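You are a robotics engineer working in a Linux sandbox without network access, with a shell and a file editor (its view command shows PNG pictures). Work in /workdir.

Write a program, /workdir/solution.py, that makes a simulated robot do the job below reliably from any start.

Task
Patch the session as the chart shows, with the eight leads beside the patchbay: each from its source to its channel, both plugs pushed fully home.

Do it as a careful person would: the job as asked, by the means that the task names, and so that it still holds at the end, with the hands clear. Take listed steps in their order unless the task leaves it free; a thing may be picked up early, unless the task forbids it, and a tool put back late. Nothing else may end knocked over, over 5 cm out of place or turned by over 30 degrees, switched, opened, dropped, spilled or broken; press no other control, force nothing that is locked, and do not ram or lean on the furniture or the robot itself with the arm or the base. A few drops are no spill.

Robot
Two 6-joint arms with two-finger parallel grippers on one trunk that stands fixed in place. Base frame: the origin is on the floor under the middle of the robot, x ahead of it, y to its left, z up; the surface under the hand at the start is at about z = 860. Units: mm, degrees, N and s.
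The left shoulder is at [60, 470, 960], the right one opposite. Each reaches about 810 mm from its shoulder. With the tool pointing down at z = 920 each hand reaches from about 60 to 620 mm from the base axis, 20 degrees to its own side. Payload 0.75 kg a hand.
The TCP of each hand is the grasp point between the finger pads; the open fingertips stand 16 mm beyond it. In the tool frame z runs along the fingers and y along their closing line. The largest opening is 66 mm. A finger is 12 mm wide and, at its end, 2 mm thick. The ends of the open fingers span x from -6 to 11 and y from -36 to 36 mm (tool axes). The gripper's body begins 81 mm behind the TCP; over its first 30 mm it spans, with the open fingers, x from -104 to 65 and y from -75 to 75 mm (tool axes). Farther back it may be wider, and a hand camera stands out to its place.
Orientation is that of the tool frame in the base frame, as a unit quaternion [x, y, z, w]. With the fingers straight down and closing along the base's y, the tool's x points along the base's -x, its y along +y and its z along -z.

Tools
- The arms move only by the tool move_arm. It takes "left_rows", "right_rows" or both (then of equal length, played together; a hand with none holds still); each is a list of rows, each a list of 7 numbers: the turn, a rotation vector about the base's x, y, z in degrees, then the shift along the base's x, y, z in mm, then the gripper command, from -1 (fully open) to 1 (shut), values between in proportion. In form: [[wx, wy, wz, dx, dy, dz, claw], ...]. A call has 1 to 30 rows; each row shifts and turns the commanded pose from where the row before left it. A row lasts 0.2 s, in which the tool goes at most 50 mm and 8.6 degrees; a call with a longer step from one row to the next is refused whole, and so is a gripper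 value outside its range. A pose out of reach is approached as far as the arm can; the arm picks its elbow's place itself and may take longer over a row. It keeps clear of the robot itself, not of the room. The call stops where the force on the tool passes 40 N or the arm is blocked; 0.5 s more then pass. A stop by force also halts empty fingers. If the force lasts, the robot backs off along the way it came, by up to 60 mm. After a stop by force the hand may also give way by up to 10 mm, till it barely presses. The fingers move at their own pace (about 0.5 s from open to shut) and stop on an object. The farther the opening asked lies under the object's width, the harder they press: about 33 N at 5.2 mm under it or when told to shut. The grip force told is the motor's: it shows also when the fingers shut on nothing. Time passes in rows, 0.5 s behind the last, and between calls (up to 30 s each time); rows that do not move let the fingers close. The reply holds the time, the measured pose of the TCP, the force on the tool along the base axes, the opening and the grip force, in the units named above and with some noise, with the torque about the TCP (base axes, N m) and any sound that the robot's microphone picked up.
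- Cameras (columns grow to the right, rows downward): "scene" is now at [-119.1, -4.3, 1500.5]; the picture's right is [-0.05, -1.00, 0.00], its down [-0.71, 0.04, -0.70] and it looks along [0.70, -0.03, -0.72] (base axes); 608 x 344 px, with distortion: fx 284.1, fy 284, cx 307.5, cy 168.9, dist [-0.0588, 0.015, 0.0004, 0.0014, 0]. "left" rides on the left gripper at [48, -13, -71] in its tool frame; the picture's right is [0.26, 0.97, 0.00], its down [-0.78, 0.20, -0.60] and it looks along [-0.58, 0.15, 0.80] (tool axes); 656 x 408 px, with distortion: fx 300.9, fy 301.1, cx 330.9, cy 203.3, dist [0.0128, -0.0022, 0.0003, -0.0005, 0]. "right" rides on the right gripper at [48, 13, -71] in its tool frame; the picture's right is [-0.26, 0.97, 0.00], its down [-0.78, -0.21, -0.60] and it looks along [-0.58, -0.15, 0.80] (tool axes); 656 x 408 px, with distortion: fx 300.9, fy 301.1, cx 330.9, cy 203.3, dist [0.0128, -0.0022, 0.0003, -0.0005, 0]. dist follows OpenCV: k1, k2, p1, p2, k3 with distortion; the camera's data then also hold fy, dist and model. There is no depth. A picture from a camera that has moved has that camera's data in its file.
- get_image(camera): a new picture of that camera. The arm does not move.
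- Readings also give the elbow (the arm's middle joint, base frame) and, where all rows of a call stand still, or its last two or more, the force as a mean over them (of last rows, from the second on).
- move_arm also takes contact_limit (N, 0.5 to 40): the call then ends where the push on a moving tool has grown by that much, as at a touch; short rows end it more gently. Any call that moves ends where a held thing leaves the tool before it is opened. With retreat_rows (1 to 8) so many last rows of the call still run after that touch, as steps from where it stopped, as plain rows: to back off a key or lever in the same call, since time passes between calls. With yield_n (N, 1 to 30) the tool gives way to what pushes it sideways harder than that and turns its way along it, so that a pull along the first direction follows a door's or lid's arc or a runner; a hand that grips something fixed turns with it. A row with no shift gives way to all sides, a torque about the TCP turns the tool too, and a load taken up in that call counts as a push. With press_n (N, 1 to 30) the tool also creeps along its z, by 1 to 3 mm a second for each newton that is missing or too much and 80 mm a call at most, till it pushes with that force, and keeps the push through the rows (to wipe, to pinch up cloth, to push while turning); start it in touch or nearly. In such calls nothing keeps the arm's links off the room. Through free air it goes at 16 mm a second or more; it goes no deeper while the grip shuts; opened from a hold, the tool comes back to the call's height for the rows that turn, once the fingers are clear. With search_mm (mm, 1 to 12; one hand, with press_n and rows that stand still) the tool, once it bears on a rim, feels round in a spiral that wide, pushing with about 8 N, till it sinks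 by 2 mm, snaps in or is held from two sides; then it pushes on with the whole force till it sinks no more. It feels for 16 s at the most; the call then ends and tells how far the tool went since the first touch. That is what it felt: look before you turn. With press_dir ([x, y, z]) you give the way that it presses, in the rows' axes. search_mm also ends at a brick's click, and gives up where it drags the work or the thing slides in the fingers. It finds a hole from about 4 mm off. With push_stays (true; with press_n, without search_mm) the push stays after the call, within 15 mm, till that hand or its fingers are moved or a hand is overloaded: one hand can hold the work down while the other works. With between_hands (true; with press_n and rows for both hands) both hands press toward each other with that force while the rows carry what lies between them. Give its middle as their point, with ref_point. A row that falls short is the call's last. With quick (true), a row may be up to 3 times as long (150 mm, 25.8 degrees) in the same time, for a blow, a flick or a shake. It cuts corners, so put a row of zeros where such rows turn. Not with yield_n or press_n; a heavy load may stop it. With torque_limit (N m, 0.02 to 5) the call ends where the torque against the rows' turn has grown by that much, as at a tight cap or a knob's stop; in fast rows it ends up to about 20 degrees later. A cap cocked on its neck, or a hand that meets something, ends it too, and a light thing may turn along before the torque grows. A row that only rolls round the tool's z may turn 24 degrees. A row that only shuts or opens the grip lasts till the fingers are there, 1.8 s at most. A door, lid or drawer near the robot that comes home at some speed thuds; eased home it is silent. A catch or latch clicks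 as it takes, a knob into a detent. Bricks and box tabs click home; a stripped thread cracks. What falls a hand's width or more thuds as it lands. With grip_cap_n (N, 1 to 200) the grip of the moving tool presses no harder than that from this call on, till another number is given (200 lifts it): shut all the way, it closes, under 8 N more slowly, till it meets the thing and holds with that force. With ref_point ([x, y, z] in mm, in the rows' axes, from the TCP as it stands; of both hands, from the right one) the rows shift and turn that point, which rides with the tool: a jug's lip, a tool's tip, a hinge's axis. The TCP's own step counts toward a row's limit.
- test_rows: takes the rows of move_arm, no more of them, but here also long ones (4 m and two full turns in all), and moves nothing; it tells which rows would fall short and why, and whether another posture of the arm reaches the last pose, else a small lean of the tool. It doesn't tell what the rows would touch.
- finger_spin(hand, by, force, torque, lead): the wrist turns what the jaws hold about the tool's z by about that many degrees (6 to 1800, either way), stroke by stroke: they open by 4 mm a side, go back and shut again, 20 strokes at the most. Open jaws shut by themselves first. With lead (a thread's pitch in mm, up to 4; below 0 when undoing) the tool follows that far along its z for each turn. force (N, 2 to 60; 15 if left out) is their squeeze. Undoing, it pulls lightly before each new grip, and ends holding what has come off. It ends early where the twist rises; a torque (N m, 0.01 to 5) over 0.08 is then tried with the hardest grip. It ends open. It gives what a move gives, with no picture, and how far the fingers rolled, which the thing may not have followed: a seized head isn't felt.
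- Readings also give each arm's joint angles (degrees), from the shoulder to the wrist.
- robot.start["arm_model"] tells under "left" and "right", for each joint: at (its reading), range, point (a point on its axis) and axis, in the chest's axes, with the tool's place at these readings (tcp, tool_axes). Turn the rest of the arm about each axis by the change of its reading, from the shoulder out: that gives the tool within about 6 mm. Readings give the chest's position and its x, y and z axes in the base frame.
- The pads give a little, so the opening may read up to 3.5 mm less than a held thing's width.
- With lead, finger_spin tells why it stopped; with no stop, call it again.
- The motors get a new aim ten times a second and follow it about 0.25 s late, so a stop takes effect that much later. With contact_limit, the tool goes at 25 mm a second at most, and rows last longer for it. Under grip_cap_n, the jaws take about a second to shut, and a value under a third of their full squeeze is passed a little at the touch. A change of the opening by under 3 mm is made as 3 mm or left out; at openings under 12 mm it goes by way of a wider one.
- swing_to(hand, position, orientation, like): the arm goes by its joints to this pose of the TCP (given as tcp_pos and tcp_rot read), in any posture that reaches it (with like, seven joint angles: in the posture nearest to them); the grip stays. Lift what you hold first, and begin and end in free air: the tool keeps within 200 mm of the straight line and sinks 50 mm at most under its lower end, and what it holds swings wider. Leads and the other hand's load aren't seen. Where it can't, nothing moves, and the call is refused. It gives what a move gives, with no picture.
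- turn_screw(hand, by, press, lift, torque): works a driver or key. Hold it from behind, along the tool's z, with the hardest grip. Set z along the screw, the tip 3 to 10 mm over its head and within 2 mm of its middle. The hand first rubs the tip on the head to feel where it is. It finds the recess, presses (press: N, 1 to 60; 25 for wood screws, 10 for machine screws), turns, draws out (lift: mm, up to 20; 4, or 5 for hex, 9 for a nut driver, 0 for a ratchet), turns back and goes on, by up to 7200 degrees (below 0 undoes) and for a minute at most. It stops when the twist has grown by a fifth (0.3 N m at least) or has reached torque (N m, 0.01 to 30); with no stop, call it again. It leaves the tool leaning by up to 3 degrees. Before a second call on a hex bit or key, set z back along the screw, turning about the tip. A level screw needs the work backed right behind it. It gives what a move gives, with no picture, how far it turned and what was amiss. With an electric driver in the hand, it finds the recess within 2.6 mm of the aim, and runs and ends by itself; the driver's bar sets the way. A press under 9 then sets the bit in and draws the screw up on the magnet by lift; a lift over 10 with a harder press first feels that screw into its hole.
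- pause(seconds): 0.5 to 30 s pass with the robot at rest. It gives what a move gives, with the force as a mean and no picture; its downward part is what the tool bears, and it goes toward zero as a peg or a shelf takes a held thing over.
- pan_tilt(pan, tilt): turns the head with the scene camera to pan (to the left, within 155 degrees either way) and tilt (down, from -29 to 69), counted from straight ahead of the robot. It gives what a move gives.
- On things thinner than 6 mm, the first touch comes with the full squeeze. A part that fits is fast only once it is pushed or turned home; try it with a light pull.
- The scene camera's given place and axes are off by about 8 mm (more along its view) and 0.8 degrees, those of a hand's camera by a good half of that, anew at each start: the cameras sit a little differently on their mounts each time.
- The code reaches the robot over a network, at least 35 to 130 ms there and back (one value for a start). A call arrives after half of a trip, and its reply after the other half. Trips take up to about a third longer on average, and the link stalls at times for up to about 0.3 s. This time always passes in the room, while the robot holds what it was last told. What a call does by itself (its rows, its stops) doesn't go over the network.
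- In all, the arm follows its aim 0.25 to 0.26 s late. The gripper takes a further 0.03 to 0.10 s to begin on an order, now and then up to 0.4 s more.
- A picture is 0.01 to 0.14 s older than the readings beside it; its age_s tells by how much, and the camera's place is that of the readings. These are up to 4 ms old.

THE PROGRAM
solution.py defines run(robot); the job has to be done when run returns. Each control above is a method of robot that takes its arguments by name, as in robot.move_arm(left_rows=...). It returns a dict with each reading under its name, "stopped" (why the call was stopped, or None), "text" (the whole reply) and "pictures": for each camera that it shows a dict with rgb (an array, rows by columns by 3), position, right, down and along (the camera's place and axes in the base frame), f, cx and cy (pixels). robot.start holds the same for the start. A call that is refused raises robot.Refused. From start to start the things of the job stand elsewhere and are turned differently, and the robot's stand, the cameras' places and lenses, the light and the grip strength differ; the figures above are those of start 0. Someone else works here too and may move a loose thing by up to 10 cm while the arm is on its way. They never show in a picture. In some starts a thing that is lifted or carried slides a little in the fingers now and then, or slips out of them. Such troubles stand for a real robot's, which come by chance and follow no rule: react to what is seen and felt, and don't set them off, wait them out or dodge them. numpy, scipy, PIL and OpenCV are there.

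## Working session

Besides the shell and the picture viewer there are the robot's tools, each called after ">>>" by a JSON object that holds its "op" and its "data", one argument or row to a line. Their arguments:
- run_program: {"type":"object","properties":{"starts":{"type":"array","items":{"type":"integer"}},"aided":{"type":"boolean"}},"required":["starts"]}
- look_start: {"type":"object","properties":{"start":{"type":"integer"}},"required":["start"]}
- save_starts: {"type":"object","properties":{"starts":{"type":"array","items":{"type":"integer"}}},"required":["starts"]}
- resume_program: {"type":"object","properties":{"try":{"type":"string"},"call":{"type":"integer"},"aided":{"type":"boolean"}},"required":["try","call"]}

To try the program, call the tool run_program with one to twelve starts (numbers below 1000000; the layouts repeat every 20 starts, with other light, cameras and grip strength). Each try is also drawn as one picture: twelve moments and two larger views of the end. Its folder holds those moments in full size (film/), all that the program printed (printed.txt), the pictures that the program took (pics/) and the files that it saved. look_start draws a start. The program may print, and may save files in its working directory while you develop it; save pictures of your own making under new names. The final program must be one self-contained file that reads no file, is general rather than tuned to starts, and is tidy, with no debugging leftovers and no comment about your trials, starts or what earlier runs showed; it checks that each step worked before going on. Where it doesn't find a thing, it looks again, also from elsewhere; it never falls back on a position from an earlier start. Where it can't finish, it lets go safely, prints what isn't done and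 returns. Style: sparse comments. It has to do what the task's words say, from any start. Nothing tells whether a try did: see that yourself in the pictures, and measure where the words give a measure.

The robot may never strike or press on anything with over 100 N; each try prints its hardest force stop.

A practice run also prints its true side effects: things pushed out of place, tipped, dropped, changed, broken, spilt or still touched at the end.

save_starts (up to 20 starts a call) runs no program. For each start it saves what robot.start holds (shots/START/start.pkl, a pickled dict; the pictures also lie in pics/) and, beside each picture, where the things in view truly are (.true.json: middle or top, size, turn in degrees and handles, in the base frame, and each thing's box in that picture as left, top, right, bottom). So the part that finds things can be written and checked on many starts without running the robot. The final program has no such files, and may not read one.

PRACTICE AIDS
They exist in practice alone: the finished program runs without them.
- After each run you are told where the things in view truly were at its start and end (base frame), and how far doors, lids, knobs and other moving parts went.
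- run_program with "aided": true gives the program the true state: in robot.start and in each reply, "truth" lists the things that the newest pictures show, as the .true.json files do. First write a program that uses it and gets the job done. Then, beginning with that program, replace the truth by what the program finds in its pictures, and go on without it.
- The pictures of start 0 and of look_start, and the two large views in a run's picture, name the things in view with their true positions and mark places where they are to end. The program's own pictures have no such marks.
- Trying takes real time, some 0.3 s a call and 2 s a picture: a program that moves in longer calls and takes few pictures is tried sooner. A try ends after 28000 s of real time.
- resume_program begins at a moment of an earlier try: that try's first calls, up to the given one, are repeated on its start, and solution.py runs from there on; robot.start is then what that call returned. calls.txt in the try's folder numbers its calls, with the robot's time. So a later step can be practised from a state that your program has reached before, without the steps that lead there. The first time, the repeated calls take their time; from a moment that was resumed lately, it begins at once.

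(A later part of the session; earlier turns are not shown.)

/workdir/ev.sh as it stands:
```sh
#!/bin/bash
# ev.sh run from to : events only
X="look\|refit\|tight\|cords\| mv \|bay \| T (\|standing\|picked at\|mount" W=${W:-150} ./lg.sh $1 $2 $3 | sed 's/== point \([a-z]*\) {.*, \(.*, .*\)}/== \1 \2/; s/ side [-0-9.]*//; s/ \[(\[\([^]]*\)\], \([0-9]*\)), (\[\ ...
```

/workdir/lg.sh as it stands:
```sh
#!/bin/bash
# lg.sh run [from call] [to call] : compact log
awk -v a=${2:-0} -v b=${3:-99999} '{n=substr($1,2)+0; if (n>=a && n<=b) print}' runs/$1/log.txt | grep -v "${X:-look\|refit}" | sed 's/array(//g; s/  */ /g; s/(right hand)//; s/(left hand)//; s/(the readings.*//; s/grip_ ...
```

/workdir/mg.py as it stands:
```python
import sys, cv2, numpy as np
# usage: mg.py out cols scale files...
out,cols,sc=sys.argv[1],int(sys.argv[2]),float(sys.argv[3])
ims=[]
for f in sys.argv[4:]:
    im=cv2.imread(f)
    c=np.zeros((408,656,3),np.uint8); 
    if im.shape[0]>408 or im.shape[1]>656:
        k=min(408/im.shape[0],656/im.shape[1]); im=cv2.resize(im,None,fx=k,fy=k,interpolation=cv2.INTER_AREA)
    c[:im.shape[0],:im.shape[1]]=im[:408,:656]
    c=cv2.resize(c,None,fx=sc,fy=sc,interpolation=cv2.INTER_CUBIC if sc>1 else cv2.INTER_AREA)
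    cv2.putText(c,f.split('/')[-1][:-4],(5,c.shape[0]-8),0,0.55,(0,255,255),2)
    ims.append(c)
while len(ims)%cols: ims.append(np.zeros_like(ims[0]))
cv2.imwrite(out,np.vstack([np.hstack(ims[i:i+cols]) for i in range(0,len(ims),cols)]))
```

```bash
cd /workdir && X="look\|refit\|cords" W=140 ./lg.sh 018_start43 692 735;  W=210 ./ev.sh 018_start43 735 925 | cut -c1-140
```

```text
[692 776] mv r 8 [ 334.5 -299.2 1091.4] F [9.1 4.1 3.5] gap 23.8 0.0 
[693 779] mv l 10 [350.5 39.3 994.9] F [ 0.4 -1.1 4.1] gap 28.2 0.0 
[694 779] standing green (C, 5) [ 0.5 -1. 11.5] [-1.3 1.1] q 0.39 ([371.0, 29.0, 929.0], 1)
[695 780] mv l 3 [368.6 32.4 964.3] F [-2.9 5.2 1.2] gap 28.2 0.0 
[696 781] mv l 1 [370.1 30.2 951.3] F [-5.1 10.1 -0.9] gap 28.2 0.0 
[697 782] mv l 1 [371.5 30.2 951. ] F [-1.9 6.1 0.9] gap 13.2 32.8 
[697 782] picked at [ 4.3 -1.4 7.6]
[698 784] mv l 3 [371. 31.4 953. ] F [ 0.6 0.3 -12. ] gap 13.9 33.0 
[699 785] mv l 4 [368.7 32.4 955.7] F [ -0.7 5.3 -19.8] gap 13.6 32.8 
[700 786] mv l 2 [369.6 30.9 954.9] F [ 3.7 -6.8 5.8] gap 13.4 32.8 
[701 787] mv l 1 [369.1 29.6 954.9] F [ 1.6 -3.6 2.1] gap 23.5 0.1 
[702 789] mv l 5 [ 332.3 46.2 1051.6] F [-0.8 -0.1 -5.6] gap 23.5 0.0 
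[702 789] TROUBLE a plug doesnt come out
[703 789] bay [412. 53.8 910. ] -2.0 0.4 0.39
[703 789] == point green {s2: bl0, c1: bl0, s1: re0, c3: re0, s6: wh0, c4: wh0, c8: gr13, c5: gr13}
[704 791] mv l 3 [ 350.9 41. 1000.6] F [ 0.2 -0.3 4. ] gap 27.5 0.1 
[705 791] standing green (C, 5) [-1.1 -0.5 14.6] [1.6 0.3] q 0.4 ([371.0, 30.0, 931.0], 1)
[706 792] mv l 3 [364.7 34. 966.5] F [-6.8 10.2 -2.3] gap 27.5 0.0 
[707 793] mv l 1 [369.3 29.5 956.9] F [-4.9 9.8 0. ] gap 27.5 0.1 
[708 799] mv l 1 [371.6 30.5 957.1] F [-4.6 8.2 0.3] gap 13.0 33.2 
[708 799] picked at [ 7.8 -2. 8.9]
[709 800] mv l 3 [370.9 31.9 960.1] F [ -3.2 5.6 -11.5] gap 13.4 33.1 
[710 801] mv l 3 [370. 27. 980.3] F [ 0.2 0. -6.2] gap 12.5 32.2 
[711 802] mv l 1 [369.1 27.7 996.9] F [-1.7 -1.2 -4.9] gap 12.3 33.1 
[711 802] wound -71.13 -80.14 -0.42 swing 30.0
[712 803] mv l 2 [ 369.9 26.5 1035.2] F [-0.3 -0.1 -4.9] gap 12.1 33.1 
[713 804] mv l 1 [ 370.9 54.1 1037.6] F [ 7.3 -15. 1.2] gap 12.1 32.8 
[714 805] mv l 1 [ 366.2 78.7 1039.4] F [ 6.5 -16.2 1.1] gap 12.1 33.4 
[714 805] tug [-0.4 -4.1 -3.3]
[715 806] mv l 1 [ 372.1 106.5 1043. ] F [ 6.8 -21.7 0. ] gap 12.1 32.8 
[715 806] tug [-1.7 -8.3 -5. ]
[716 807] mv l 2 [ 379.2 68.1 1038. ] F [-6.1 10.7 -4.2] gap 12.1 32.2 
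[716 807] TROUBLE a cord is caught
[717 808] mv l 1 {cap: 200} [ 379.5 67.6 1038. ] F [-6.8 11. -5.4] gap 11.9 33.4 
[718 809] mv l 3 [ 371. 62.7 1023.8] F [-7. 11.4 -4.3] gap 11.9 33.1 
[719 810] mv l 3 [ 348.2 45.3 1025.7] F [-7.6 12.7 -5.4] gap 11.9 33.0 
[720 812] mv l 3 [ 334.5 35.1 1024.5] F [-6.2 12. -4.6] gap 11.9 33.0 
[721 813] mv l 3 [ 316.8 23.8 1025.6] F [-8.7 16.9 -6.5] gap 11.9 32.5 
[722 814] mv l 2 [ 309.8 19.3 1001.8] F [ 8.8 -15.7 3.8] gap 11.9 33.2 
[723 815] mv l 2 [309.5 21.4 951.4] F [-0.4 2.7 -1.1] gap 11.9 32.3 
[724 816] mv l 1 [308.6 22.4 926.1] F [ 2.9 -3. 2.4] gap 11.9 32.8 
[725 817] mv l 1 {cap: 200} [308.1 22.9 922.6] F [ 3.3 -5.1 2.3] gap 24.0 0.1 
[726 818] mv l 5 [ 311.1 19.6 1063.1] F [-10.1 16.8 -8.5] gap 24.0 0.1 
[726 818] == point green {s2: bl0, c1: bl0, s1: re0, c3: re0, s6: wh0, c4: wh0, c8: gr13}
[727 822] mv l 13 [ 256.4 408.3 1119.4] F [ 5.4 -1.4 5.6] gap 66.0 0.1 
[728 824] mv r 6 [ 268.2 -428.6 1113.1] F [4.8 1.8 4.6] gap 65.8 0.1 
[729 824] bay [412.9 54. 910. ] -4.0 0.68
[731 826] mv l 5 [ 398.9 357. 1046.3] F [-9.8 2.7 -5.9] gap 66.0 0.1 
[732 826] mount [ 3.2 -5.7 -1.7]
[733 829] mv l 14 [ 399.8 218.5 1042.7] F [-9.2 7.4 -5.1] gap 66.0 0.1 
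[735 832] mv l 7 [ 437.6 309.8 1022. ] F [0.2 0.2 3.9] gap 66.0 0.1 
[736 832] plugs orange [([ 41., 302., -43.]), -177, 0, 0.5), ([ 40., 337., -43.]), -178, 0, 0.47)]
[738 838] plugs yellow [([-15., 379., -43.]), -175, 0, 0.59), ([-18., 415., -43.]), -175, 0, 0.54)]
[738 838] plugs purple [([ 39., 462., -43.]), -175, 0, 0.6), ([ 36., 498., -43.]), -175, 0, 0.57)]
[747 854] plugs pink [([ 5., -463., -43.]), -150, 0, 0.61), ([ -12., -429., -43.]), -147, 0, 0.6)]
[770 881] held [ 4.5 -0. 9. ] angle 32.38 q 0.58 tip [ -16.5 -400.5 6.9] T -39, -392, -36 102 | -8, -398, 45 4
[770 881] == green s6: wh0, c4: wh0
[770 881] route [((C, 8), (S, 4)), ((C, 7), (C, 2))]
[774 885] held [ 4.4 -0. 9.4] angle 32.6 q 0.55 tip [ -27.5 -133.5 22.4] T -68, -181, -8 141 | -27, -132, 61 2
[774 885] now wound 0.0
[784 894] == green c4: wh0, c8: gr12
[790 900] plugs green [([ -66., -184., -40.]), 179, 15, 0.55)]
[790 900] grasp 23.79 4.38 22 [108. 38.4]
[792 903] plugs green [([ -72., -183., -42.]), 174, 6, 0.55)]
[792 903] grasp 22.73 4.51 22 [108. 23.]
[794 908] TROUBLE the arm was stopped
[796 909] == green c4: wh0, c8: gr12
[818 934] held [ 6. -0. 8.] angle 31.16 q 0.54 tip [ -12.1 -400.7 8. ] T -59, -352, -41 90 | -7, -398, 47 1
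[818 934] == green s6: wh0, c4: wh0
[818 934] route [((C, 8), (S, 4)), ((C, 7), (C, 2))]
[823 939] held [ 5.8 -0.1 8.3] angle 31.63 q 0.59 tip [ -29.1 -134.7 23.2] T -71, -222, -42 90 | -27, -131, 61 1
[823 939] now wound 0.0
[833 948] == green c4: wh0, c8: gr12
[837 952] plugs green [([ -65., -213., -43.]), -125, 0, 0.47)]
[837 952] grasp 7.16 9.29 30 [90. 0.]
[839 954] plugs green [([ -65., -213., -43.]), -125, 0, 0.56)]
[839 954] grasp 7.33 9.12 30 [90. 0.]
[845 960] held [ 2.9 -0.2 10.3] angle 93.29 q 0.55 tip [ -90.3 -252.3 32.9] T -68, -220, 33 93 | -28, -130, 20 0
[845 960] == green c4: wh0, c8: gr12
[845 960] route [((C, 8), (S, 4)), ((C, 5), (C, 2))]
[845 960] pivot 2.03 16.1 30 [-63.4 -55.8 -33.5] 20.0
[855 972] tug [ 4.5 -1.8 -3.3]
[856 973] tug [ 4.4 -4.9 5.8]
[857 974] TROUBLE a cord is caught
[860 977] == green c4: wh0, c8: gr12
[872 997] plugs yellow [([-47., 332., -43.]), -166, 0, 0.58), ([-55., 366., -43.]), -167, 0, 0.58)]
[872 997] plugs orange [([ 11., 300., -43.]), -169, 0, 0.6), ([ 17., 265., -43.]), -169, 0, 0.51)]
[874 1002] plugs purple [([-11., 425., -43.]), -167, 0, 0.58), ([-19., 460., -43.]), -167, 0, 0.56)]
[883 1018] plugs pink [([ 78., -463., -43.]), -139, 0, 0.55)]
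[905 1045] held [ 5.1 -0.1 11.1] angle 31.3 q 0.63 tip [ -12. -401.9 6.2] T -43, -343, -179 26 | -7, -401, 42 1
[905 1045] == green s6: wh0, c4: wh0
[911 1052] grasp 6.88 14.69 30 [81. 9.]
[914 1055] plugs orange [([ 10., 301., -43.]), -169, 0, 0.6), ([ 17., 267., -43.]), -168, 0, 0.51)]
[914 1055] grasp 6.88 14.31 30 [81. 9.]
[919 1062] held [ 3.5 0.6 11.4] angle 80.4 q 0.51 tip [-30.9 293.1 26.2] T 1, 294, 28 90 | 1, 243, -43 90
[919 1062] == orange s6: wh0, c4: wh0
[919 1062] route [((S, 5), (S, 5)), ((C, 7), (C, 7))]
[919 1062] pivot 3.62 9.81 20 [ 0.1 168.2 -23. ] 20.0
```

```bash
cd /workdir && python3 mg.py v/a.png 4 0.6 $(for n in 0681 0683 0685 0687 0694 0705 0790 0792 0837 0839 0845 0905; do ls runs/018_start43/im/${n}_*.png 2>/dev/null; done); X="look\|refit\|cords" W=140 ./lg.sh 018_start43 845 860; X="look\|refit\|cords" W=140 ./lg.sh 018_start43 905 910
```

```text
[845 960] held [ 2.9 -0.2 10.3] angle 93.29 side -1.38 q 0.55 tip [ -90.3 -252.3 32.9] [([-68, -220, 33], 93), ([-28, -130, 20], 0)]
[845 960] == point green {s2: bl0, c1: bl0, s1: re0, c3: re0, s6: wh0, c4: wh0, c8: gr12}
[845 960] route [((C, 8), (S, 4)), ((C, 5), (C, 2))]
[845 960] pivot 2.03 16.1 30 [-63.4 -55.8 -33.5] 20.0
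[846 962] mv r 2 [ 322.6 -139.3 951.9] F [-6.1 -7.5 -1.3] gap 11.9 33.0 
[847 964] mv r 2 [ 316.1 -122.9 953.1] F [-7.3 -9.7 -2.8] gap 11.9 33.2 
[848 964] mv r 2 [ 310.4 -107.4 955.4] F [-7.6 -9.8 -1.9] gap 11.7 32.8 
[849 966] mv r 2 [303.9 -90.4 957. ] F [ -8.5 -10.5 -2.5] gap 11.7 33.0 
[850 966] mv r 2 [298.6 -75.3 958.6] F [ -8.6 -10.5 -2.1] gap 11.7 32.5 
[851 968] mv r 2 [291.8 -57. 961. ] F [ -8.6 -11.3 -2.7] gap 11.7 32.8 
[852 969] mv r 2 [287.9 -43.7 961.8] F [ -8.9 -14.5 -3.7] gap 11.7 32.9 
[853 970] mv r 2 [285.9 -28.9 962.5] F [ -9.1 -18.6 -4.8] gap 11.7 33.4 
[854 971] mv r 2 [274.1 -8.7 964.7] F [-11.3 -22.1 -7. ] gap 11.7 33.2 
[855 972] mv r 2 [278.8 -4.6 939.8] F [10.1 6.7 1.4] gap 11.7 32.8 
[855 972] tug [ 4.5 -1.8 -3.3]
[856 973] mv r 2 [276.6 -2. 920.9] F [ 5.9 -2.2 10. ] gap 11.7 33.3 
[856 973] tug [ 4.4 -4.9 5.8]
[857 974] mv r 3 [276.8 -2.9 974. ] F [-11.3 -29.5 -12.6] gap 11.7 33.1 
[857 974] TROUBLE a cord is caught
[858 975] mv r 1 {cap: 200} [276.6 -3.6 974.9] F [-13.3 -34.2 -14.1] gap 11.7 33.0 
[859 976] mv r 2 [277.7 -3.4 981.6] F [5.8 8.3 2.7] gap 11.9 33.3 stopped in row 2 : the force on the tool passed its limit at 40 N 
[860 977] mv r 1 {cap: 200} [277.4 -3.9 979.3] F [2.1 3.8 1.4] gap 25.7 0.1 
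[860 977] == point green {s2: bl0, c1: bl0, s1: re0, c3: re0, s6: wh0, c4: wh0, c8: gr12}
[905 1045] held [ 5.1 -0.1 11.1] angle 31.3 side -0.5 q 0.63 tip [ -12. -401.9 6.2] [([-43, -343, -179], 26), ([-7, -401, 42], 1)]
[905 1045] == point green {s2: bl0, c1: bl0, s1: re0, c3: re0, s6: wh0, c4: wh0}
[906 1047] mv r 3 [ 307.1 -222. 963.6] F [-4.6 -6.3 -2.5] gap 11.9 32.9 
[907 1048] mv r 3 [ 323.3 -140.9 949.9] F [-5.9 -8.7 -2. ] gap 11.9 32.7 
[908 1049] mv r 1 [ 323.7 -141. 916.6] F [0.3 0. 3.3] gap 11.9 33.1 
[909 1050] mv r 1 {cap: 200} [ 323.2 -141.5 913.8] F [0.5 0.8 1.9] gap 23.8 0.1 thud, thud, thud 
[910 1052] mv r 6 [ 342.9 -119.7 1057.4] F [ -9.5 -10.9 -6.3] gap 23.8 0.1 
```

View /workdir/v/a.png

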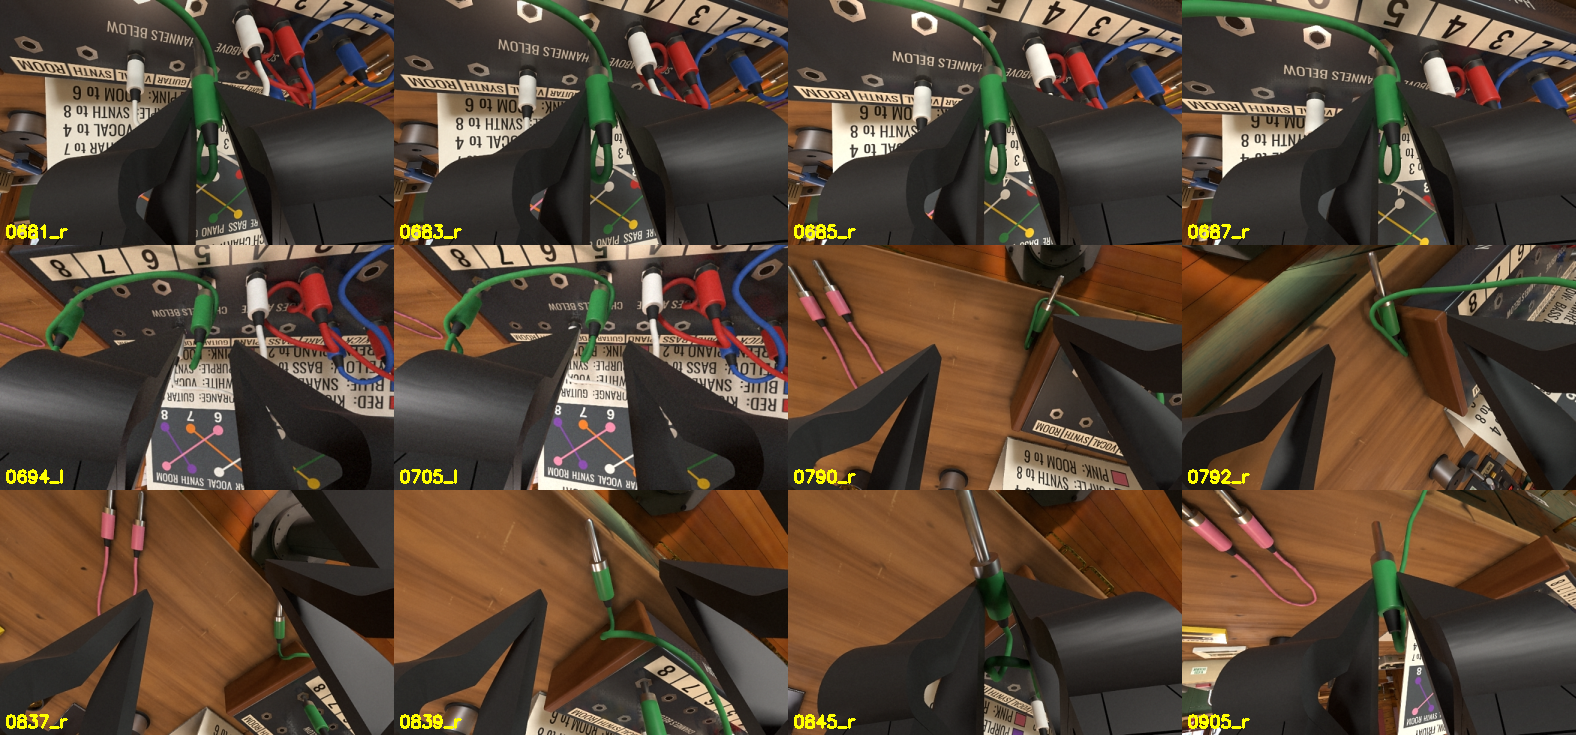

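```bash
cd /workdir && W=210 ./ev.sh 018_start46 262 1251 | grep -v "route\|now wound\|grasp" | cut -c1-120
```

```text
[268 303] closed at [ 1.4 -2.7 0.6] gap 8.1
[270 305] pushed [ 1.9 -0.3 12.1] 16 26 False 12.97
[272 307] pushed [ 1.9 -0.5 12.2] 20 43 False 13.6
[274 309] pushed [ 2.1 -0. 12.1] 10 22 False 13.08
[276 311] pushed [ 1.9 -0.1 12. ] 17 30 False 13.2
[278 313] pushed [ 2. 0. 12.1] 19 30 False 13.27
[280 315] pushed [ 2. -0.2 12.1] 19 43 False 13.19
[282 317] pushed [ 2. -0.1 12.1] 9 20 False 13.54
[293 329] TROUBLE the plug doesnt go home
[295 330] == orange c3: re0, s5: or0
[295 330] wound 6.96 -23.88 -0.9 swing 30.0
[297 332] held [5.9 0. 7. ] angle 31.78 q 0.55 tip [-33. -96.2 23.2] T 28, -19, 8 0 | -32, -94, 61 4
[303 337] star [-22. -0. -0.] [ 23.4 13.5 0. 21. -23.4 13.5 -23.4 -13.5 -0. -21. 23.4 -13.5]
[315 354] == orange s5: or0, c7: or12
[320 363] closed at [3.3 0. 3.9] gap 8.1
[322 365] pushed [ 2.9 2. 14.8] 16 21 False 13.41
[324 367] pushed [ 2.1 1.3 -0.1] 23 14 True 0
[327 371] == orange s5: or0, c7: or0
[331 376] plugs yellow [([ 23., 393., -43.]), 176, 0, 0.61), ([ 21., 356., -43.]), 176, 0, 0.57)]
[336 381] held [ 5. 0.5 10.8] angle 79.84 q 0.5 tip [-20. 401.1 28. ] T 29, 395, 29 91 | 16, 335, -42 90
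[336 381] == yellow s5: or0, c7: or0
[336 381] pivot 2.82 20.61 30 [-30.6 168.4 -33.5] 20.0
[345 393] held [3.8 0.5 9.8] angle 25.04 q 0.62 tip [-31. 186.2 10.2] T -20, 202, 44 24 | -94, 264, -191 3
[353 404] held [ 3.3 0.6 10.8] angle 25.99 q 0.44 tip [32.4 57.1 17.1] T 39, 52, 55 1 | -129, 58, -92 23
[368 416] pushed [ 1.5 -1.1 0.8] 16 14 False 3.97
[370 418] pushed [ 1.5 -1.3 -2.7] 23 22 True 0
[373 422] == yellow c7: or0, s3: ye0
[390 451] TROUBLE a plug doesnt come out
[391 451] == yellow c7: or0, s3: ye0
[416 489] held [ 5.3 -0.1 8. ] angle 30.18 q 0.53 tip [ -9.9 401.3 10.4] T 2, 396, 47 1 | -7, 252, -41 82
[416 489] == yellow s5: or0, c7: or0
[422 495] held [5.3 0.1 8.3] angle 31.5 q 0.51 tip [36.1 55.1 32. ] T 42, 52, 71 2 | -5, 235, -29 61
[429 501] pushed [ 0.6 0.7 -5.2] 16 14 True 0
[432 505] == yellow c7: or0, s3: ye0
[434 508] plugs yellow [([-10., 225., -24.]), 82, -28, 0.6)]
[436 510] plugs yellow [([ -9., 226., -26.]), 83, -25, 0.64)]
[442 517] held [7.6 0.2 5.5] angle 51.93 q 0.6 tip [ 0.2 263.4 12.3] T 35, 54, 8 1 | 1, 228, 30 60
[442 517] == yellow c7: or0, s3: ye0
[442 517] pivot 1.58 19.65 30 [ -2.7 168.7 -33.8] 20.0
[454 533] held [8.4 0.5 5.5] angle 24.18 q 0.6 tip [ -3.1 184.5 8.9] T 35, 54, 8 0 | 9, 199, 44 23
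[454 533] wound -166.78 102.06 130.93 swing 20.0
[471 549] held [8.3 0.5 5.6] angle 24.75 q 0.46 tip [-26.8 -17.5 22.5] T 35, 53, 8 0 | -23, -21, 62 3
[484 560] pushed [0.4 1.3 2.7] 16 15 False 3.48
[486 562] pushed [0.4 1.5 1.7] 23 27 False 2.79
[492 570] TROUBLE a plug doesnt come out
[493 570] == yellow s3: ye0, c5: ye3
[498 576] closed at [-0.1 -1.5 4.2] gap 6.3
[500 578] pushed [ 0. -2.2 7.3] 16 17 False 4.61
[502 580] pushed [-0.1 -1.5 1.7] 23 21 False 2.73
[504 582] pushed [-0. -2.2 1.6] 30 30 False 2.87
[516 595] TROUBLE the plug doesnt go home
[518 596] == yellow c7: or0, s3: ye0
[518 596] wound 126.24 114.28 -2.86 swing 0.0
[520 597] held [ 8.2 0.3 11.8] angle 34.87 q 0.54 tip [-33. -11.7 12.6] T 36, 52, 7 0 | -24, -22, 49 8
[527 603] star [22. 0. 0.] [ 12.1 21. -12.1 21. -27. 0. -12.1 -21. 12.1 -21. 27. -0. ]
[543 622] == yellow s3: ye0, c5: ye8
[548 627] closed at [-0.9 -0.8 4.1] gap 6.3
[550 629] pushed [ 0.2 -1.4 7.6] 16 22 False 4.36
[552 631] pushed [-0. -1.7 1.9] 23 28 False 3.22
[563 644] TROUBLE the plug doesnt go home
[566 645] == yellow c7: or0, s3: ye0
[566 645] wound 120.56 91.85 1.36 swing 30.0
[569 648] held [ 4.4 0.5 10.8] angle 29.32 q 0.5 tip [-27.4 -20.7 26.4] T 37, 52, 7 0 | -21, -25, 64 2
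[572 651] tug [ 1.5 -4.4 -6.4]
[573 653] TROUBLE a cord is caught
[587 666] == yellow c7: or0, s3: ye0
[597 678] plugs purple [([128., 424., -43.]), -157, 0, 0.52), ([116., 457., -43.]), -158, 0, 0.48)]
[599 684] plugs purple [([120., 460., -43.]), -159, 0, 0.52), ([133., 426., -43.]), -159, 0, 0.52)]
[606 695] plugs blue [([ -42., -248., -43.]), -161, 0, 0.5)]
[606 695] plugs green [([ 93., -406., -43.]), 170, 0, 0.49), ([ 98., -370., -43.]), 170, 0, 0.47)]
[606 695] plugs white [([ -24., -321., -43.]), -178, 0, 0.61), ([ -22., -357., -43.]), -177, 0, 0.59)]
[606 695] plugs pink [([ -54., -464., -43.]), -152, 0, 0.54)]
[608 700] plugs pink [([ -38., -495., -43.]), -152, 0, 0.58), ([ -55., -463., -43.]), -152, 0, 0.58)]
[610 705] plugs yellow [([ -4., 192., -41.]), -166, -6, 0.65)]
[612 710] plugs yellow [([ -5., 192., -41.]), -165, -7, 0.65)]
[618 717] held [ 6.1 0.4 13.6] angle 80.2 q 0.54 tip [-52. 195.2 21.5] T 37, 59, 8 0 | -9, 207, 30 82
[618 717] == yellow c7: or0, s3: ye0
[618 717] pivot 1.62 21.6 30 [-30.6 168.4 -33.5] 20.0
[628 729] held [ 4.5 0.4 13.6] angle 29.45 q 0.64 tip [-32.7 181.8 12.4] T 37, 59, 8 0 | -23, 207, 46 29
[628 729] wound -152.89 126.04 119.79 swing 0.0
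[644 744] held [ 4. 0.3 14.4] angle 30.35 q 0.48 tip [-26.2 -21.2 32. ] T 36, 57, 8 0 | -20, -20, 71 1
[650 749] star [-22. -0. -0.] [ 0. 21. -23.4 13.5 -23.4 -13.5 -0. -21. 23.4 -13.5 23.4 13.5]
[666 770] == yellow s3: ye0, c5: ye15
[671 774] closed at [-0. 0.3 4.5] gap 2.1
[673 776] pushed [-1. 0.2 10.5] 16 16 False 12.52
[675 779] pushed [-1. 0.2 9.6] 23 34 False 3.09
[687 792] TROUBLE the plug doesnt go home
[689 792] == yellow c7: or0, s3: ye0
[689 792] wound 118.28 117.6 -0.81 swing 0.0
[691 794] held [ 9.6 0.2 10.8] angle 33.11 q 0.53 tip [-30.7 -15.5 25.6] T 37, 55, 7 0 | -22, -21, 62 4
[697 799] star [22. 0. 0.] [-12.1 21. -27. 0. -12.1 -21. 12.1 -21. 27. -0. 12.1 21. ]
[713 822] == yellow s3: ye0, c5: ye12
[718 826] closed at [1. 0.2 4.1] gap 6.3
[720 828] pushed [ 0.7 -2.5 6. ] 16 18 False 4.98
[722 830] pushed [ 0. -2.2 4.6] 23 28 False 6.63
[724 832] pushed [ 0.3 -1.6 -0.5] 29 43 True 0
[727 836] == yellow s3: ye0, c5: ye0
[730 840] plugs purple [([116., 458., -43.]), -159, 0, 0.61), ([129., 424., -43.]), -159, 0, 0.56)]
[735 845] held [ 3.6 0.3 10.5] angle 89.36 q 0.45 tip [ 67.6 440.9 26.3] []
[735 845] == purple s3: ye0, c5: ye0
[735 845] pivot 3.31 15.03 30 [-30. 168.4 -33.5] 20.0
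[744 857] held [3. 0.5 8.6] angle 28.53 q 0.63 tip [-32.5 183.1 14. ] []
[751 866] held [2.8 0.6 8.8] angle 29.11 q 0.51 tip [-29.7 130.9 28.6] []
[761 876] == purple c5: ye0, c1: pu11
[763 877] plugs purple [([ 59., 237., -43.]), 42, 0, 0.43)]
[765 881] plugs purple [([ 58., 238., -43.]), 40, 0, 0.61)]
[768 885] TROUBLE the fingers missed the plug
[771 887] == purple c5: ye0, c1: pu11
[773 891] plugs purple [([ 69., 223., -43.]), 25, 0, 0.45)]
[775 897] plugs purple [([ 73., 222., -43.]), 25, 0, 0.59)]
[781 902] held [ 8.2 0.4 13.9] angle 65.19 q 0.5 tip [108.8 233.4 30.3] []
[781 902] == purple c5: ye0, c1: pu11
[781 902] pivot 1.58 11.83 30 [ -1.2 168.4 -33.5] 20.0
[795 921] held [ 5.1 0.5 16.2] angle 33.0 q 0.65 tip [ -2.4 182.4 12.2] []
[795 921] wound -197.41 119.44 199.66 swing 40.0
[809 935] held [ 5. 0.4 16.2] angle 33.53 q 0.34 tip [-28.7 18.8 25.7] []
[825 948] == purple c1: pu11, c4: pu12
[834 960] wound 66.29 34.5 13.85 swing 30.0
[841 966] held [ 4.1 -0.2 8.1] angle 31.39 q 0.49 tip [ 26.2 -95. 26.9] []
[851 975] == purple c1: pu11, s7: pu12
[861 988] TROUBLE a plug doesnt come out
[862 988] == purple c1: pu0, s7: pu12
[870 996] wound -105.64 22.44 107.54 swing -30.0
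[883 1006] held [ 5.7 -0.2 9.1] angle 29.78 q 0.58 tip [ -32.5 -134.1 21.9] []
[893 1015] == purple s7: pu12, c8: pu11
[898 1020] closed at [0.3 0. 2.8] gap 6.3
[900 1022] pushed [0.9 0.4 1.9] 16 12 True 0
[903 1025] == purple s7: pu12, c8: pu0
[908 1031] closed at [-1.8 1. 4.5] gap 6.3
[910 1032] pushed [-1.1 0.5 3.5] 16 16 True 0
[913 1036] == purple s7: pu0, c8: pu0
[916 1040] plugs blue [([ -38., -246., -43.]), -161, 0, 0.67), ([ -50., -212., -43.]), -162, 0, 0.63)]
[918 1043] plugs blue [([ -50., -212., -43.]), -162, 0, 0.63), ([ -38., -246., -43.]), -161, 0, 0.67)]
[923 1049] held [ 4.3 -0.3 13.3] angle 99.75 q 0.53 tip [-100.6 -229.9 26.2] T -69, -217, 26 90 | -51, -249, -46 90
[923 1049] == blue s7: pu0, c8: pu0
[923 1049] pivot 3.54 3.81 30 [ -56.3 -168.8 -33.5] 20.0
[930 1060] held [ 2.6 -0.3 13.3] angle 27.61 q 0.67 tip [ -51.6 -184.2 13.1] T -47, -199, 43 25 | -125, -229, -44 45
[936 1067] held [ 2.6 -0.4 13.3] angle 28.05 q 0.54 tip [-24.9 -58.1 23.7] T -30, -55, 58 2 | -137, -85, -137 2
[946 1076] == blue c8: pu0, c6: bl17
[969 1101] held [ 5.2 -0.2 9.9] angle 27.52 q 0.54 tip [ -11.1 -397.6 5.9] T -9, -396, 42 1 | -36, -324, -35 91
[969 1101] == blue s7: pu0, c8: pu0
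[975 1107] held [ 4.9 -0.3 10.5] angle 28.12 q 0.55 tip [-27.2 -59.7 25.7] T -32, -57, 60 1 | 44, -215, -44 82
[985 1117] == blue c8: pu0, c6: bl14
[987 1119] plugs blue [([ 31., -214., -43.]), -36, 0, 0.54)]
[989 1123] plugs blue [([ 33., -214., -43.]), -35, 0, 0.56)]
[995 1129] held [ 4.8 -0.4 13.3] angle 98.38 q 0.58 tip [ 78.4 -244.8 22.9] T -35, -53, 19 1 | 48, -221, 25 89
[995 1129] == blue c8: pu0, c6: bl14
[995 1129] pivot 4.19 5.85 30 [ -63.7 -161. -33.5] 20.0
[1009 1145] held [ 3.6 -0.1 12.6] angle 25.06 q 0.62 tip [ -84. -157.1 11.5] T -35, -52, 19 1 | -101, -148, 43 25
[1009 1145] wound -107.03 -126.44 -139.73 swing -20.0
[1022 1158] tug [ 2.1 -2.4 -3.3]
[1023 1159] tug [ 1.5 2.8 -4.1]
[1024 1159] held [ 3.2 -0.3 13.3] angle 25.74 q 0.49 tip [-31.7 142.2 31.6] T -34, -52, 19 2 | -40, 146, 66 3
[1034 1169] == blue c6: bl14, c1: bl10
[1042 1178] wound 62.89 124.22 57.16 swing -30.0
[1051 1184] held [5. 0. 8.6] angle 30.67 q 0.54 tip [30.2 91.6 19.9] T 24, 98, 54 3 | -37, 138, 15 0
[1066 1199] == blue c1: bl10, s2: bl12
[1073 1205] closed at [-1.4 0.1 2. ] gap 6.3
[1075 1207] pushed [-1. -0.3 1. ] 16 14 True 0
[1078 1211] tug [ 0.7 4.7 -2.8]
[1078 1211] == blue c1: bl10, s2: bl0
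[1085 1219] closed at [1.2 1. 4.2] gap 0.0
[1087 1221] pushed [ -1. -4.5 -31.4] 16 2 False 2
[1095 1230] TROUBLE the fingers missed the plug
[1098 1232] == blue c8: pu0, s2: bl0
[1117 1256] TROUBLE a plug doesnt come out
[1118 1256] == blue c8: pu0, s2: bl0
[1147 1288] held [ 5.3 -0.2 9.4] angle 27.89 q 0.37 tip [ -12. -398.7 8.8] T -11, -395, 46 2 | -57, -307, -43 82
[1147 1288] == blue s7: pu0, c8: pu0
[1153 1295] held [ 5.9 -0.8 8.6] angle 27.73 q 0.34 tip [-27.3 -55.7 28.3] T -33, -52, 64 2 | 7, -199, -36 69
[1163 1305] == blue c8: pu0, c6: bl11
[1165 1307] plugs blue [([ -6., -200., -43.]), -23, 0, 0.49)]
[1167 1312] plugs blue [([ -6., -200., -43.]), -23, 0, 0.52)]
[1173 1318] held [ 6.7 -0. 12.9] angle 107.53 q 0.49 tip [ 46.9 -228.7 25.5] T -35, -52, 18 0 | 12, -210, 27 90
[1173 1318] == blue c8: pu0, c6: bl11
[1173 1318] pivot 3.93 7.24 30 [ -63.6 -160.6 -23.5] 20.0
[1186 1332] held [ 4. -0. 14.7] angle 30.17 q 0.6 tip [ -80.4 -158.1 21.5] T -35, -52, 18 0 | -100, -147, 54 30
[1186 1332] wound -105.07 -114.18 -139.4 swing -30.0
[1201 1348] held [ 3.6 -0.2 15.5] angle 30.77 q 0.45 tip [-24. 137.4 28.5] T -35, -52, 19 0 | -32, 142, 64 2
[1205 1351] star [-22. -0. -0.] [ 23.4 13.5 0. 21. -23.4 13.5 -23.4 -13.5 -0. -21. 23.4 -13.5]
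[1221 1370] == blue c6: bl11, c1: bl13
[1230 1380] wound 74.98 125.52 56.78 swing -30.0
[1240 1388] held [ 6.7 -0.1 7.9] angle 32.46 q 0.57 tip [28.5 91.6 17.8] T 22, 99, 54 2 | -38, 139, 19 1
[1251 1400] Traceback (most recent call last):
[1251 1400] real 9804.27
```

```bash
cd /workdir && f=""; for n in 0262 0263 0264 0270 0471 0473 0475 0477 0479 0481 0486 0494 0504 0520 0524 0529 0531 0533 0545 0552; do f="$f $(ls runs/018_start46/im/${n}_[lr].png 2>/dev/null)"; done; python3 mg.py v/a.png 4 0.6 $f;  ls runs/018_start46/im | awk '{n=substr($1,1,4)+0; if(n>=250&&n<=285||n>=470&&n<=560) printf "%s ", $1}'
```

```text
0253_r.png 0258_r.png 0263_r.png 0270_r.png 0272_r.png 0274_r.png 0276_r.png 0278_r.png 0280_r.png 0282_r.png 0471_l.png 0473_l.png 0475_l.png 0477_l.png 0479_l.png 0481_l.png 0484_l.png 0486_l.png 0493_s.png 0495_l.png 0500_l.png 0502_l.png 0504_l.png 0509_l.png 0518_s.png 0520_l.png 0527_l.png 0531_l.png 0533_l.png 0535_l.png 0537_l.png 0539_l.png 0545_l.png 0550_l.png 0552_l.png 0557_l.png 
```

View /workdir/v/a.png

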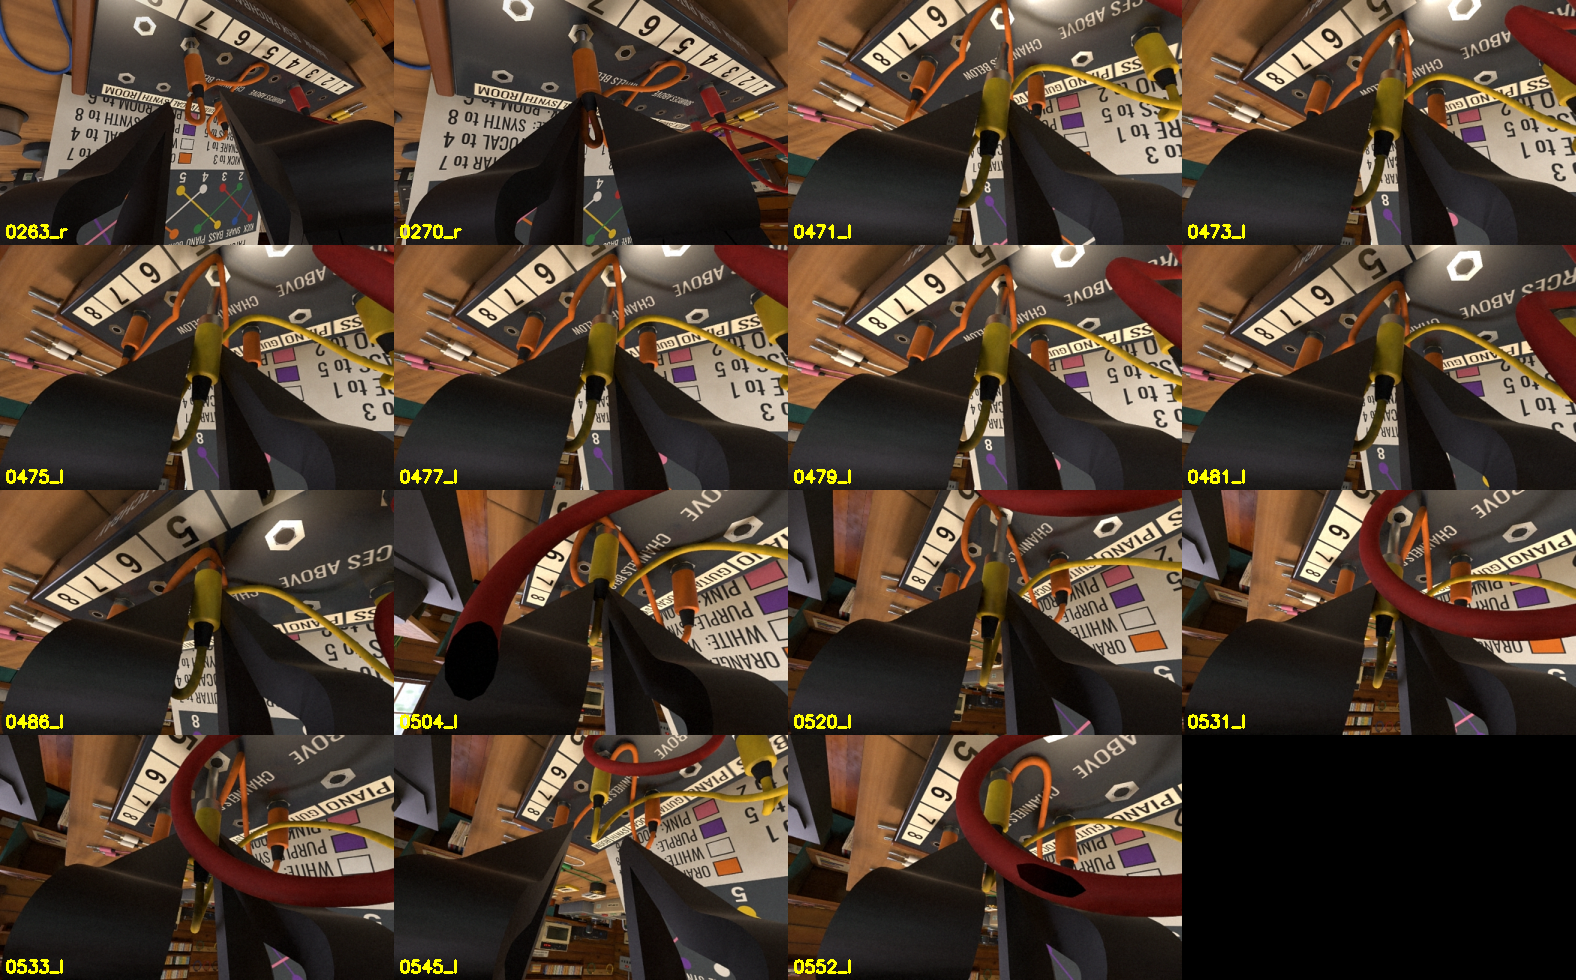

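```bash
cd /workdir && X="refit\|cords" W=130 ./lg.sh 018_start46 851 868;  X="refit\|cords" W=130 ./lg.sh 018_start46 1079 1098; f=""; for n in 0853 0864 1031 1068 1081 1087 1091 1098; do f="$f $(ls runs/018_start46/im/${n}_[lr].png 2>/dev/null)"; done; python3 mg.py v/a.png 4 0.6 $f
```

```text
[851 975] mv r 6 [ 376.7 -228.7 1060.4] F [ 0.8 -0.1 -5.4] gap 23.7 0.0 
[851 975] == point purple {s1: re0, c3: re0, s5: or0, c7: or0, s3: ye0, c5: ye0, c1: pu11, s7: pu12}
[852 978] mv r 9 [309.9 31.3 994.9] F [0.7 1.2 3.3] gap 27.9 0.0 
[853 978] look r [-43.5 119.4 84.6] marks (9, 6) reach 14.0 moved [2.1 0.4 0.1]
[853 978] standing purple (C, 1) [ 0.4 0. -1.3] [-1.4 -0.2] q 0.5 None
[854 979] mv r 4 [322.8 38.8 949. ] F [-3.9 -8.5 -0.9] gap 27.9 0.0 
[855 980] mv r 1 [323.4 45.2 938.6] F [ -5.4 -12.5 -0.2] gap 27.9 0.2 
[856 981] mv r 1 [322.7 46.2 938.8] F [ -5. -12.1 0.2] gap 12.6 33.1 
[856 981] picked at [ 3.7 -0.8 8.8]
[857 982] mv r 3 [321.5 45.5 941.5] F [ -1.3 -5.3 -21.3] gap 12.3 32.9 
[858 984] mv r 3 [316.4 43.3 942.3] F [ -4.3 -6.2 -20.2] gap 12.3 33.2 
[858 984] tight [1. 4. 5.]
[859 985] mv r 2 [316.3 44.1 941.9] F [1.1 7. 5.6] gap 12.3 32.9 
[860 986] mv r 1 [317.7 45.1 942.6] F [-0.1 4. 0.8] gap 24.3 0.0 
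[861 988] mv r 5 [ 297.5 4.7 1053.5] F [ 0.6 0.3 -5.7] gap 24.3 0.2 
[861 988] TROUBLE a plug doesnt come out
[862 988] bay [357.2 -82.5 910. ] 4.0 0.36 0.33
[862 988] == point purple {s1: re0, c3: re0, s5: or0, c7: or0, s3: ye0, c5: ye0, c1: pu0, s7: pu12}
[863 990] mv r 5 [ 302.2 33.3 1000.5] F [1.5 1.8 4.5] gap 28.5 0.1 
[864 990] look r [-44.5 122.5 90.9] marks (11, 7) reach 13.0 moved [7.7 1.9 0.9]
[864 990] standing purple (C, 1) [ 0.1 -0.6 3.7] [-0.7 1. ] q 0.51 None
[865 991] mv r 4 [314.2 40.6 955.4] F [ -6.2 -12.6 -1.5] gap 28.5 0.0 
[866 992] mv r 1 [315.7 45.8 943.9] F [0.4 1. 3.9] gap 28.5 0.1 
[867 993] mv r 1 [316.7 45.1 943.4] F [0.3 3. 6.2] gap 12.0 33.2 
[867 993] picked at [ 4. -0.8 8.9]
[868 994] mv r 3 [317.1 45. 946.7] F [ -1.4 -5.1 -20.4] gap 11.7 33.0 
[1079 1213] mv r 8 [ 307.9 15.8 1003. ] F [2.9 6.8 3. ] gap 28.2 0.1 
[1080 1213] look r [-39.1 106.2 93. ] marks (9, 6) reach 12.0 moved [ 1.3 0.6 -0.3]
[1080 1213] standing blue (C, 1) [ 0.3 -1.2 -1.3] [-0.1 4.2] q 0.04 ([377.0, 14.0, 916.0], 1)
[1081 1215] mv r 3 [311. 41.6 995.4] F [-1.3 -6.7 0.5] gap 28.2 0.0 
[1082 1216] mv r 2 [318.1 43.3 977.7] F [-4.2 -7.2 -0.1] gap 28.2 0.1 
[1083 1217] mv r 1 [314.4 45.5 974.6] F [ -5.3 -12.4 -2. ] gap 28.2 0.1 
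[1084 1218] mv r 1 [316.7 45.7 976.6] F [-0.7 0.3 -4.2] gap 28.2 0.1 
[1085 1219] mv r 1 [317.5 46. 977.4] F [-0.6 -1. -4.6] gap 0.0 24.5 
[1085 1219] closed at [1.2 1. 4.2] gap 0.0
[1085 1219] tight [ 3. 3. -0. 0. 1. 1. 0.]
[1086 1221] mv r 7 [314.4 39.5 932.7] F [3.7 5.6 2.3] gap 0.0 23.9 
[1087 1221] look r [-30.4 129.6 22.5] marks (7, 7) reach 10.0 moved [ 1. 0.3 -0.7]
[1087 1221] standing blue (C, 1) [ 0.1 -0.8 35.9] [0.3 0. ] q 0.0 ([377.0, 14.0, 916.0], 1)
[1087 1221] pushed [ -1. -4.5 -31.4] 16 2 False 2
[1087 1221] tight [0. 0.]
[1088 1222] mv r 1 [314.1 40.3 933. ] F [ -5.5 -12.3 0. ] gap 0.0 24.4 
[1089 1223] mv r 1 [313.1 41.4 933. ] F [ -5.7 -12.5 -0.3] gap 24.0 0.0 
[1090 1224] mv r 5 [ 295.9 3.5 1052.8] F [-0.4 -2.7 -4.4] gap 24.0 0.1 
[1091 1226] mv r 3 [ 308.1 19.3 1005.7] F [0.3 1.3 3.7] gap 27.9 0.1 
[1092 1226] look r [-38.8 109.4 95.9] marks (8, 6) reach 11.0 moved [0.6 0.4 0.1]
[1092 1226] standing blue (C, 1) [-1.1 2.1 39.9] [ 0.6 -1.9] q 0.0 ([377.0, 14.0, 916.0], 1)
[1093 1228] mv r 5 [311. 38.5 953.4] F [ -5.3 -12.2 -0.6] gap 27.9 0.0 
[1094 1228] mv r 1 [317. 43.4 943.3] F [ -6.3 -10.4 -0.7] gap 27.9 0.0 
[1095 1230] mv r 1 [318.1 44.8 944.1] F [-2.9 -2.6 2.2] gap 0.0 25.5 
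[1095 1230] picked at [7.8 1.8 9.8]
[1095 1230] TROUBLE the fingers missed the plug
[1096 1230] mv r 1 {cap: 200} [318.3 45.1 944.2] F [-3.5 -5.3 1. ] gap 25.8 0.1 
[1097 1232] mv r 6 [ 296.7 0.2 1053.9] F [ 0.8 -0.2 -5.1] gap 26.1 0.0 
[1098 1232] bay [356.3 -82.8 910. ] 4.0 0.42 0.34
[1098 1232] == point blue {s1: re0, c3: re0, s5: or0, c7: or0, s3: ye0, c5: ye0, s7: pu0, c8: pu0, s2: bl0}
```

View /workdir/v/a.png

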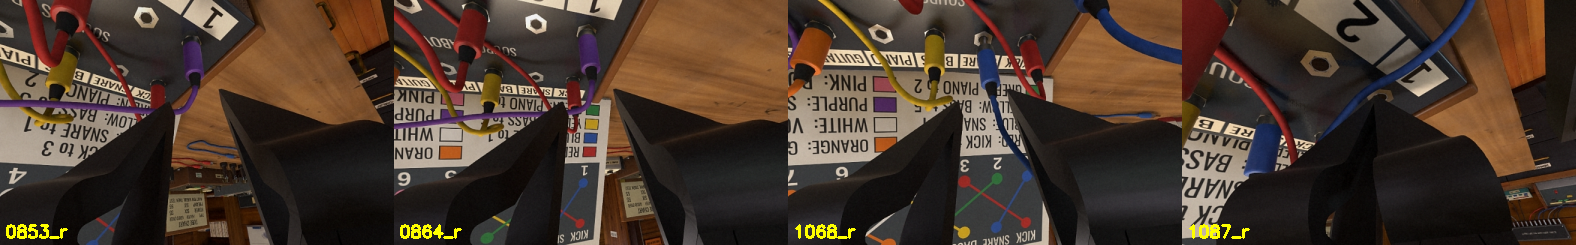

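```bash
cd /workdir && cat dev.py | head -60; cat t35.py
```

```text
import glob, json, pickle, time, sys
exec(''.join(open(f).read() for f in sorted(glob.glob('/workdir/src/p*.py'))))
def note(*a): pass
np.set_printoptions(precision=2, suppress=True, linewidth=200)
def load(png):
    j=json.load(open(png[:-4]+'.json')); j['rgb']=cv2.imread(png)[...,::-1].copy(); return j
def start(s): return pickle.load(open(f'/workdir/shots/{s}/start.pkl','rb'))
def logpics(run):
    out=[]
    for e in pickle.load(open(f'/workdir/runs/{run}/log.pkl','rb')):
        if 'img' in e:
            e['pic']['rgb']=cv2.imread(f'/workdir/runs/{run}/'+e['img'])[...,::-1].copy(); out.append(e)
    return out
def tile(ims,cols,path='v/a.png'):
    H=max(i.shape[0] for i in ims); W=max(i.shape[1] for i in ims)
    ims=[np.pad(i,((0,H-i.shape[0]),(0,W-i.shape[1]),(0,0))) for i in ims]
    while len(ims)%cols: ims.append(ims[0]*0)
    cv2.imwrite(path,np.vstack([np.hstack(ims[i:i+cols]) for i in range(0,len(ims),cols)])[...,::-1])
def dot(im,u,c=(0,255,0),r=2): cv2.circle(im,(int(round(u[0]*16)),int(round(u[1]*16))),int(r*16),c,1,cv2.LINE_AA,4)
def draw_plug(im,v,m,a,k=1,c=(0,255,0),off=(0,0)):
    spots=plug_outline((m-v.place)@a>0,False)[0]; M=PlugMatcher.__new__(PlugMatcher); M.view=v
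    for u in M.pixels(np.r_[m,a][None],spots[:len(spots)//2])[0]: dot(im,(u-off+.5)*k-.5,c,0.6)
def crop_plug(v,p,text='',size=(130,170),k=2,gamma=.7):
    u=np.round(v.project(p.middle+p.axis*12)); off=u-np.array(size)//2
    im=cv2.warpAffine(v.rgb,np.array([[k,0,(-off[0]+.5)*k-.5],[0,k,(-off[1]+.5)*k-.5]]),(int(size[0]*k),int(size[1]*k)),flags=cv2.INTER_CUBIC)
    im=(255*(im/255.)**gamma).astype(np.uint8); draw_plug(im,v,p.middle,p.axis,k,off=off); cv2.putText(im,text,(2,13),0,.45,(255,255,255),1); return im
def recs(run):
    R=pickle.load(open(f'/workdir/runs/{run}/recs.pkl','rb'))
    for r in R:
        def view(r=r):
            return View(dict(r['pic'],rgb=cv2.imread(f'/workdir/runs/{run}/'+r['file'])[...,::-1].copy()),r.get('white',(.09,-.1))).at(r['place'],r['axes'])
        r['view']=view
    return R
exec(open('dev.py').read())
import re
def cases(runs):
  for run in runs:
    R={int(r['file'][3:7]):r for r in recs(run) if r['kind']=='look'}
    L=open(f'runs/{run}/log.txt').read().split('\n'); col={int(r['file'][3:7]):r['colour'] for r in recs(run) if r['kind']=='held'}
    for i,l in enumerate(L):
        if 'now wound' in l:
            n=int(l[1:].split()[0]); seq=[]; ns=[n]; first=None
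            for m in L[i+1:]:
                if 'now wound' in m or '== point' in m or 'TROUBLE' in m: break
                if 'pushed' in m: seq.append(m.split()[-2:]); first=first or int(m[1:].split()[0])
                if "] T (" in m:
                    k=re.findall(r"\('(\w+)', (\d)\)",m)[0]; key=(k[0],int(k[1])); j=int(m[1:].split()[0])
                    if j in R: ns.append(j)
            if seq: yield run,col[n],key,[R[j] for j in ns],R[first],seq[-1][0]=='True' and len(seq)<=3
if __name__=='__main__':
    ims=[]
    for run,c,key,rs,first,ok in cases(sys.argv[1:]):
        r=rs[-1]; v=r['view'](); u=np.round(v.project(jack(*key)+UP*16)); off=u-np.array([65,65]); k=1.45
        im=cv2.warpAffine(v.rgb,np.array([[k,0,-off[0]*k],[0,k,-off[1]*k]]),(188,200),flags=cv2.INTER_CUBIC)
        im=(255*(im/255.)**.7).astype(np.uint8); cv2.putText(im,f"{run[-2:]}/{r['file'][4:7]}",(2,14),0,.5,(0,255,0) if ok else (255,40,40),2); ims.append(im)
    tile(ims,10)
```

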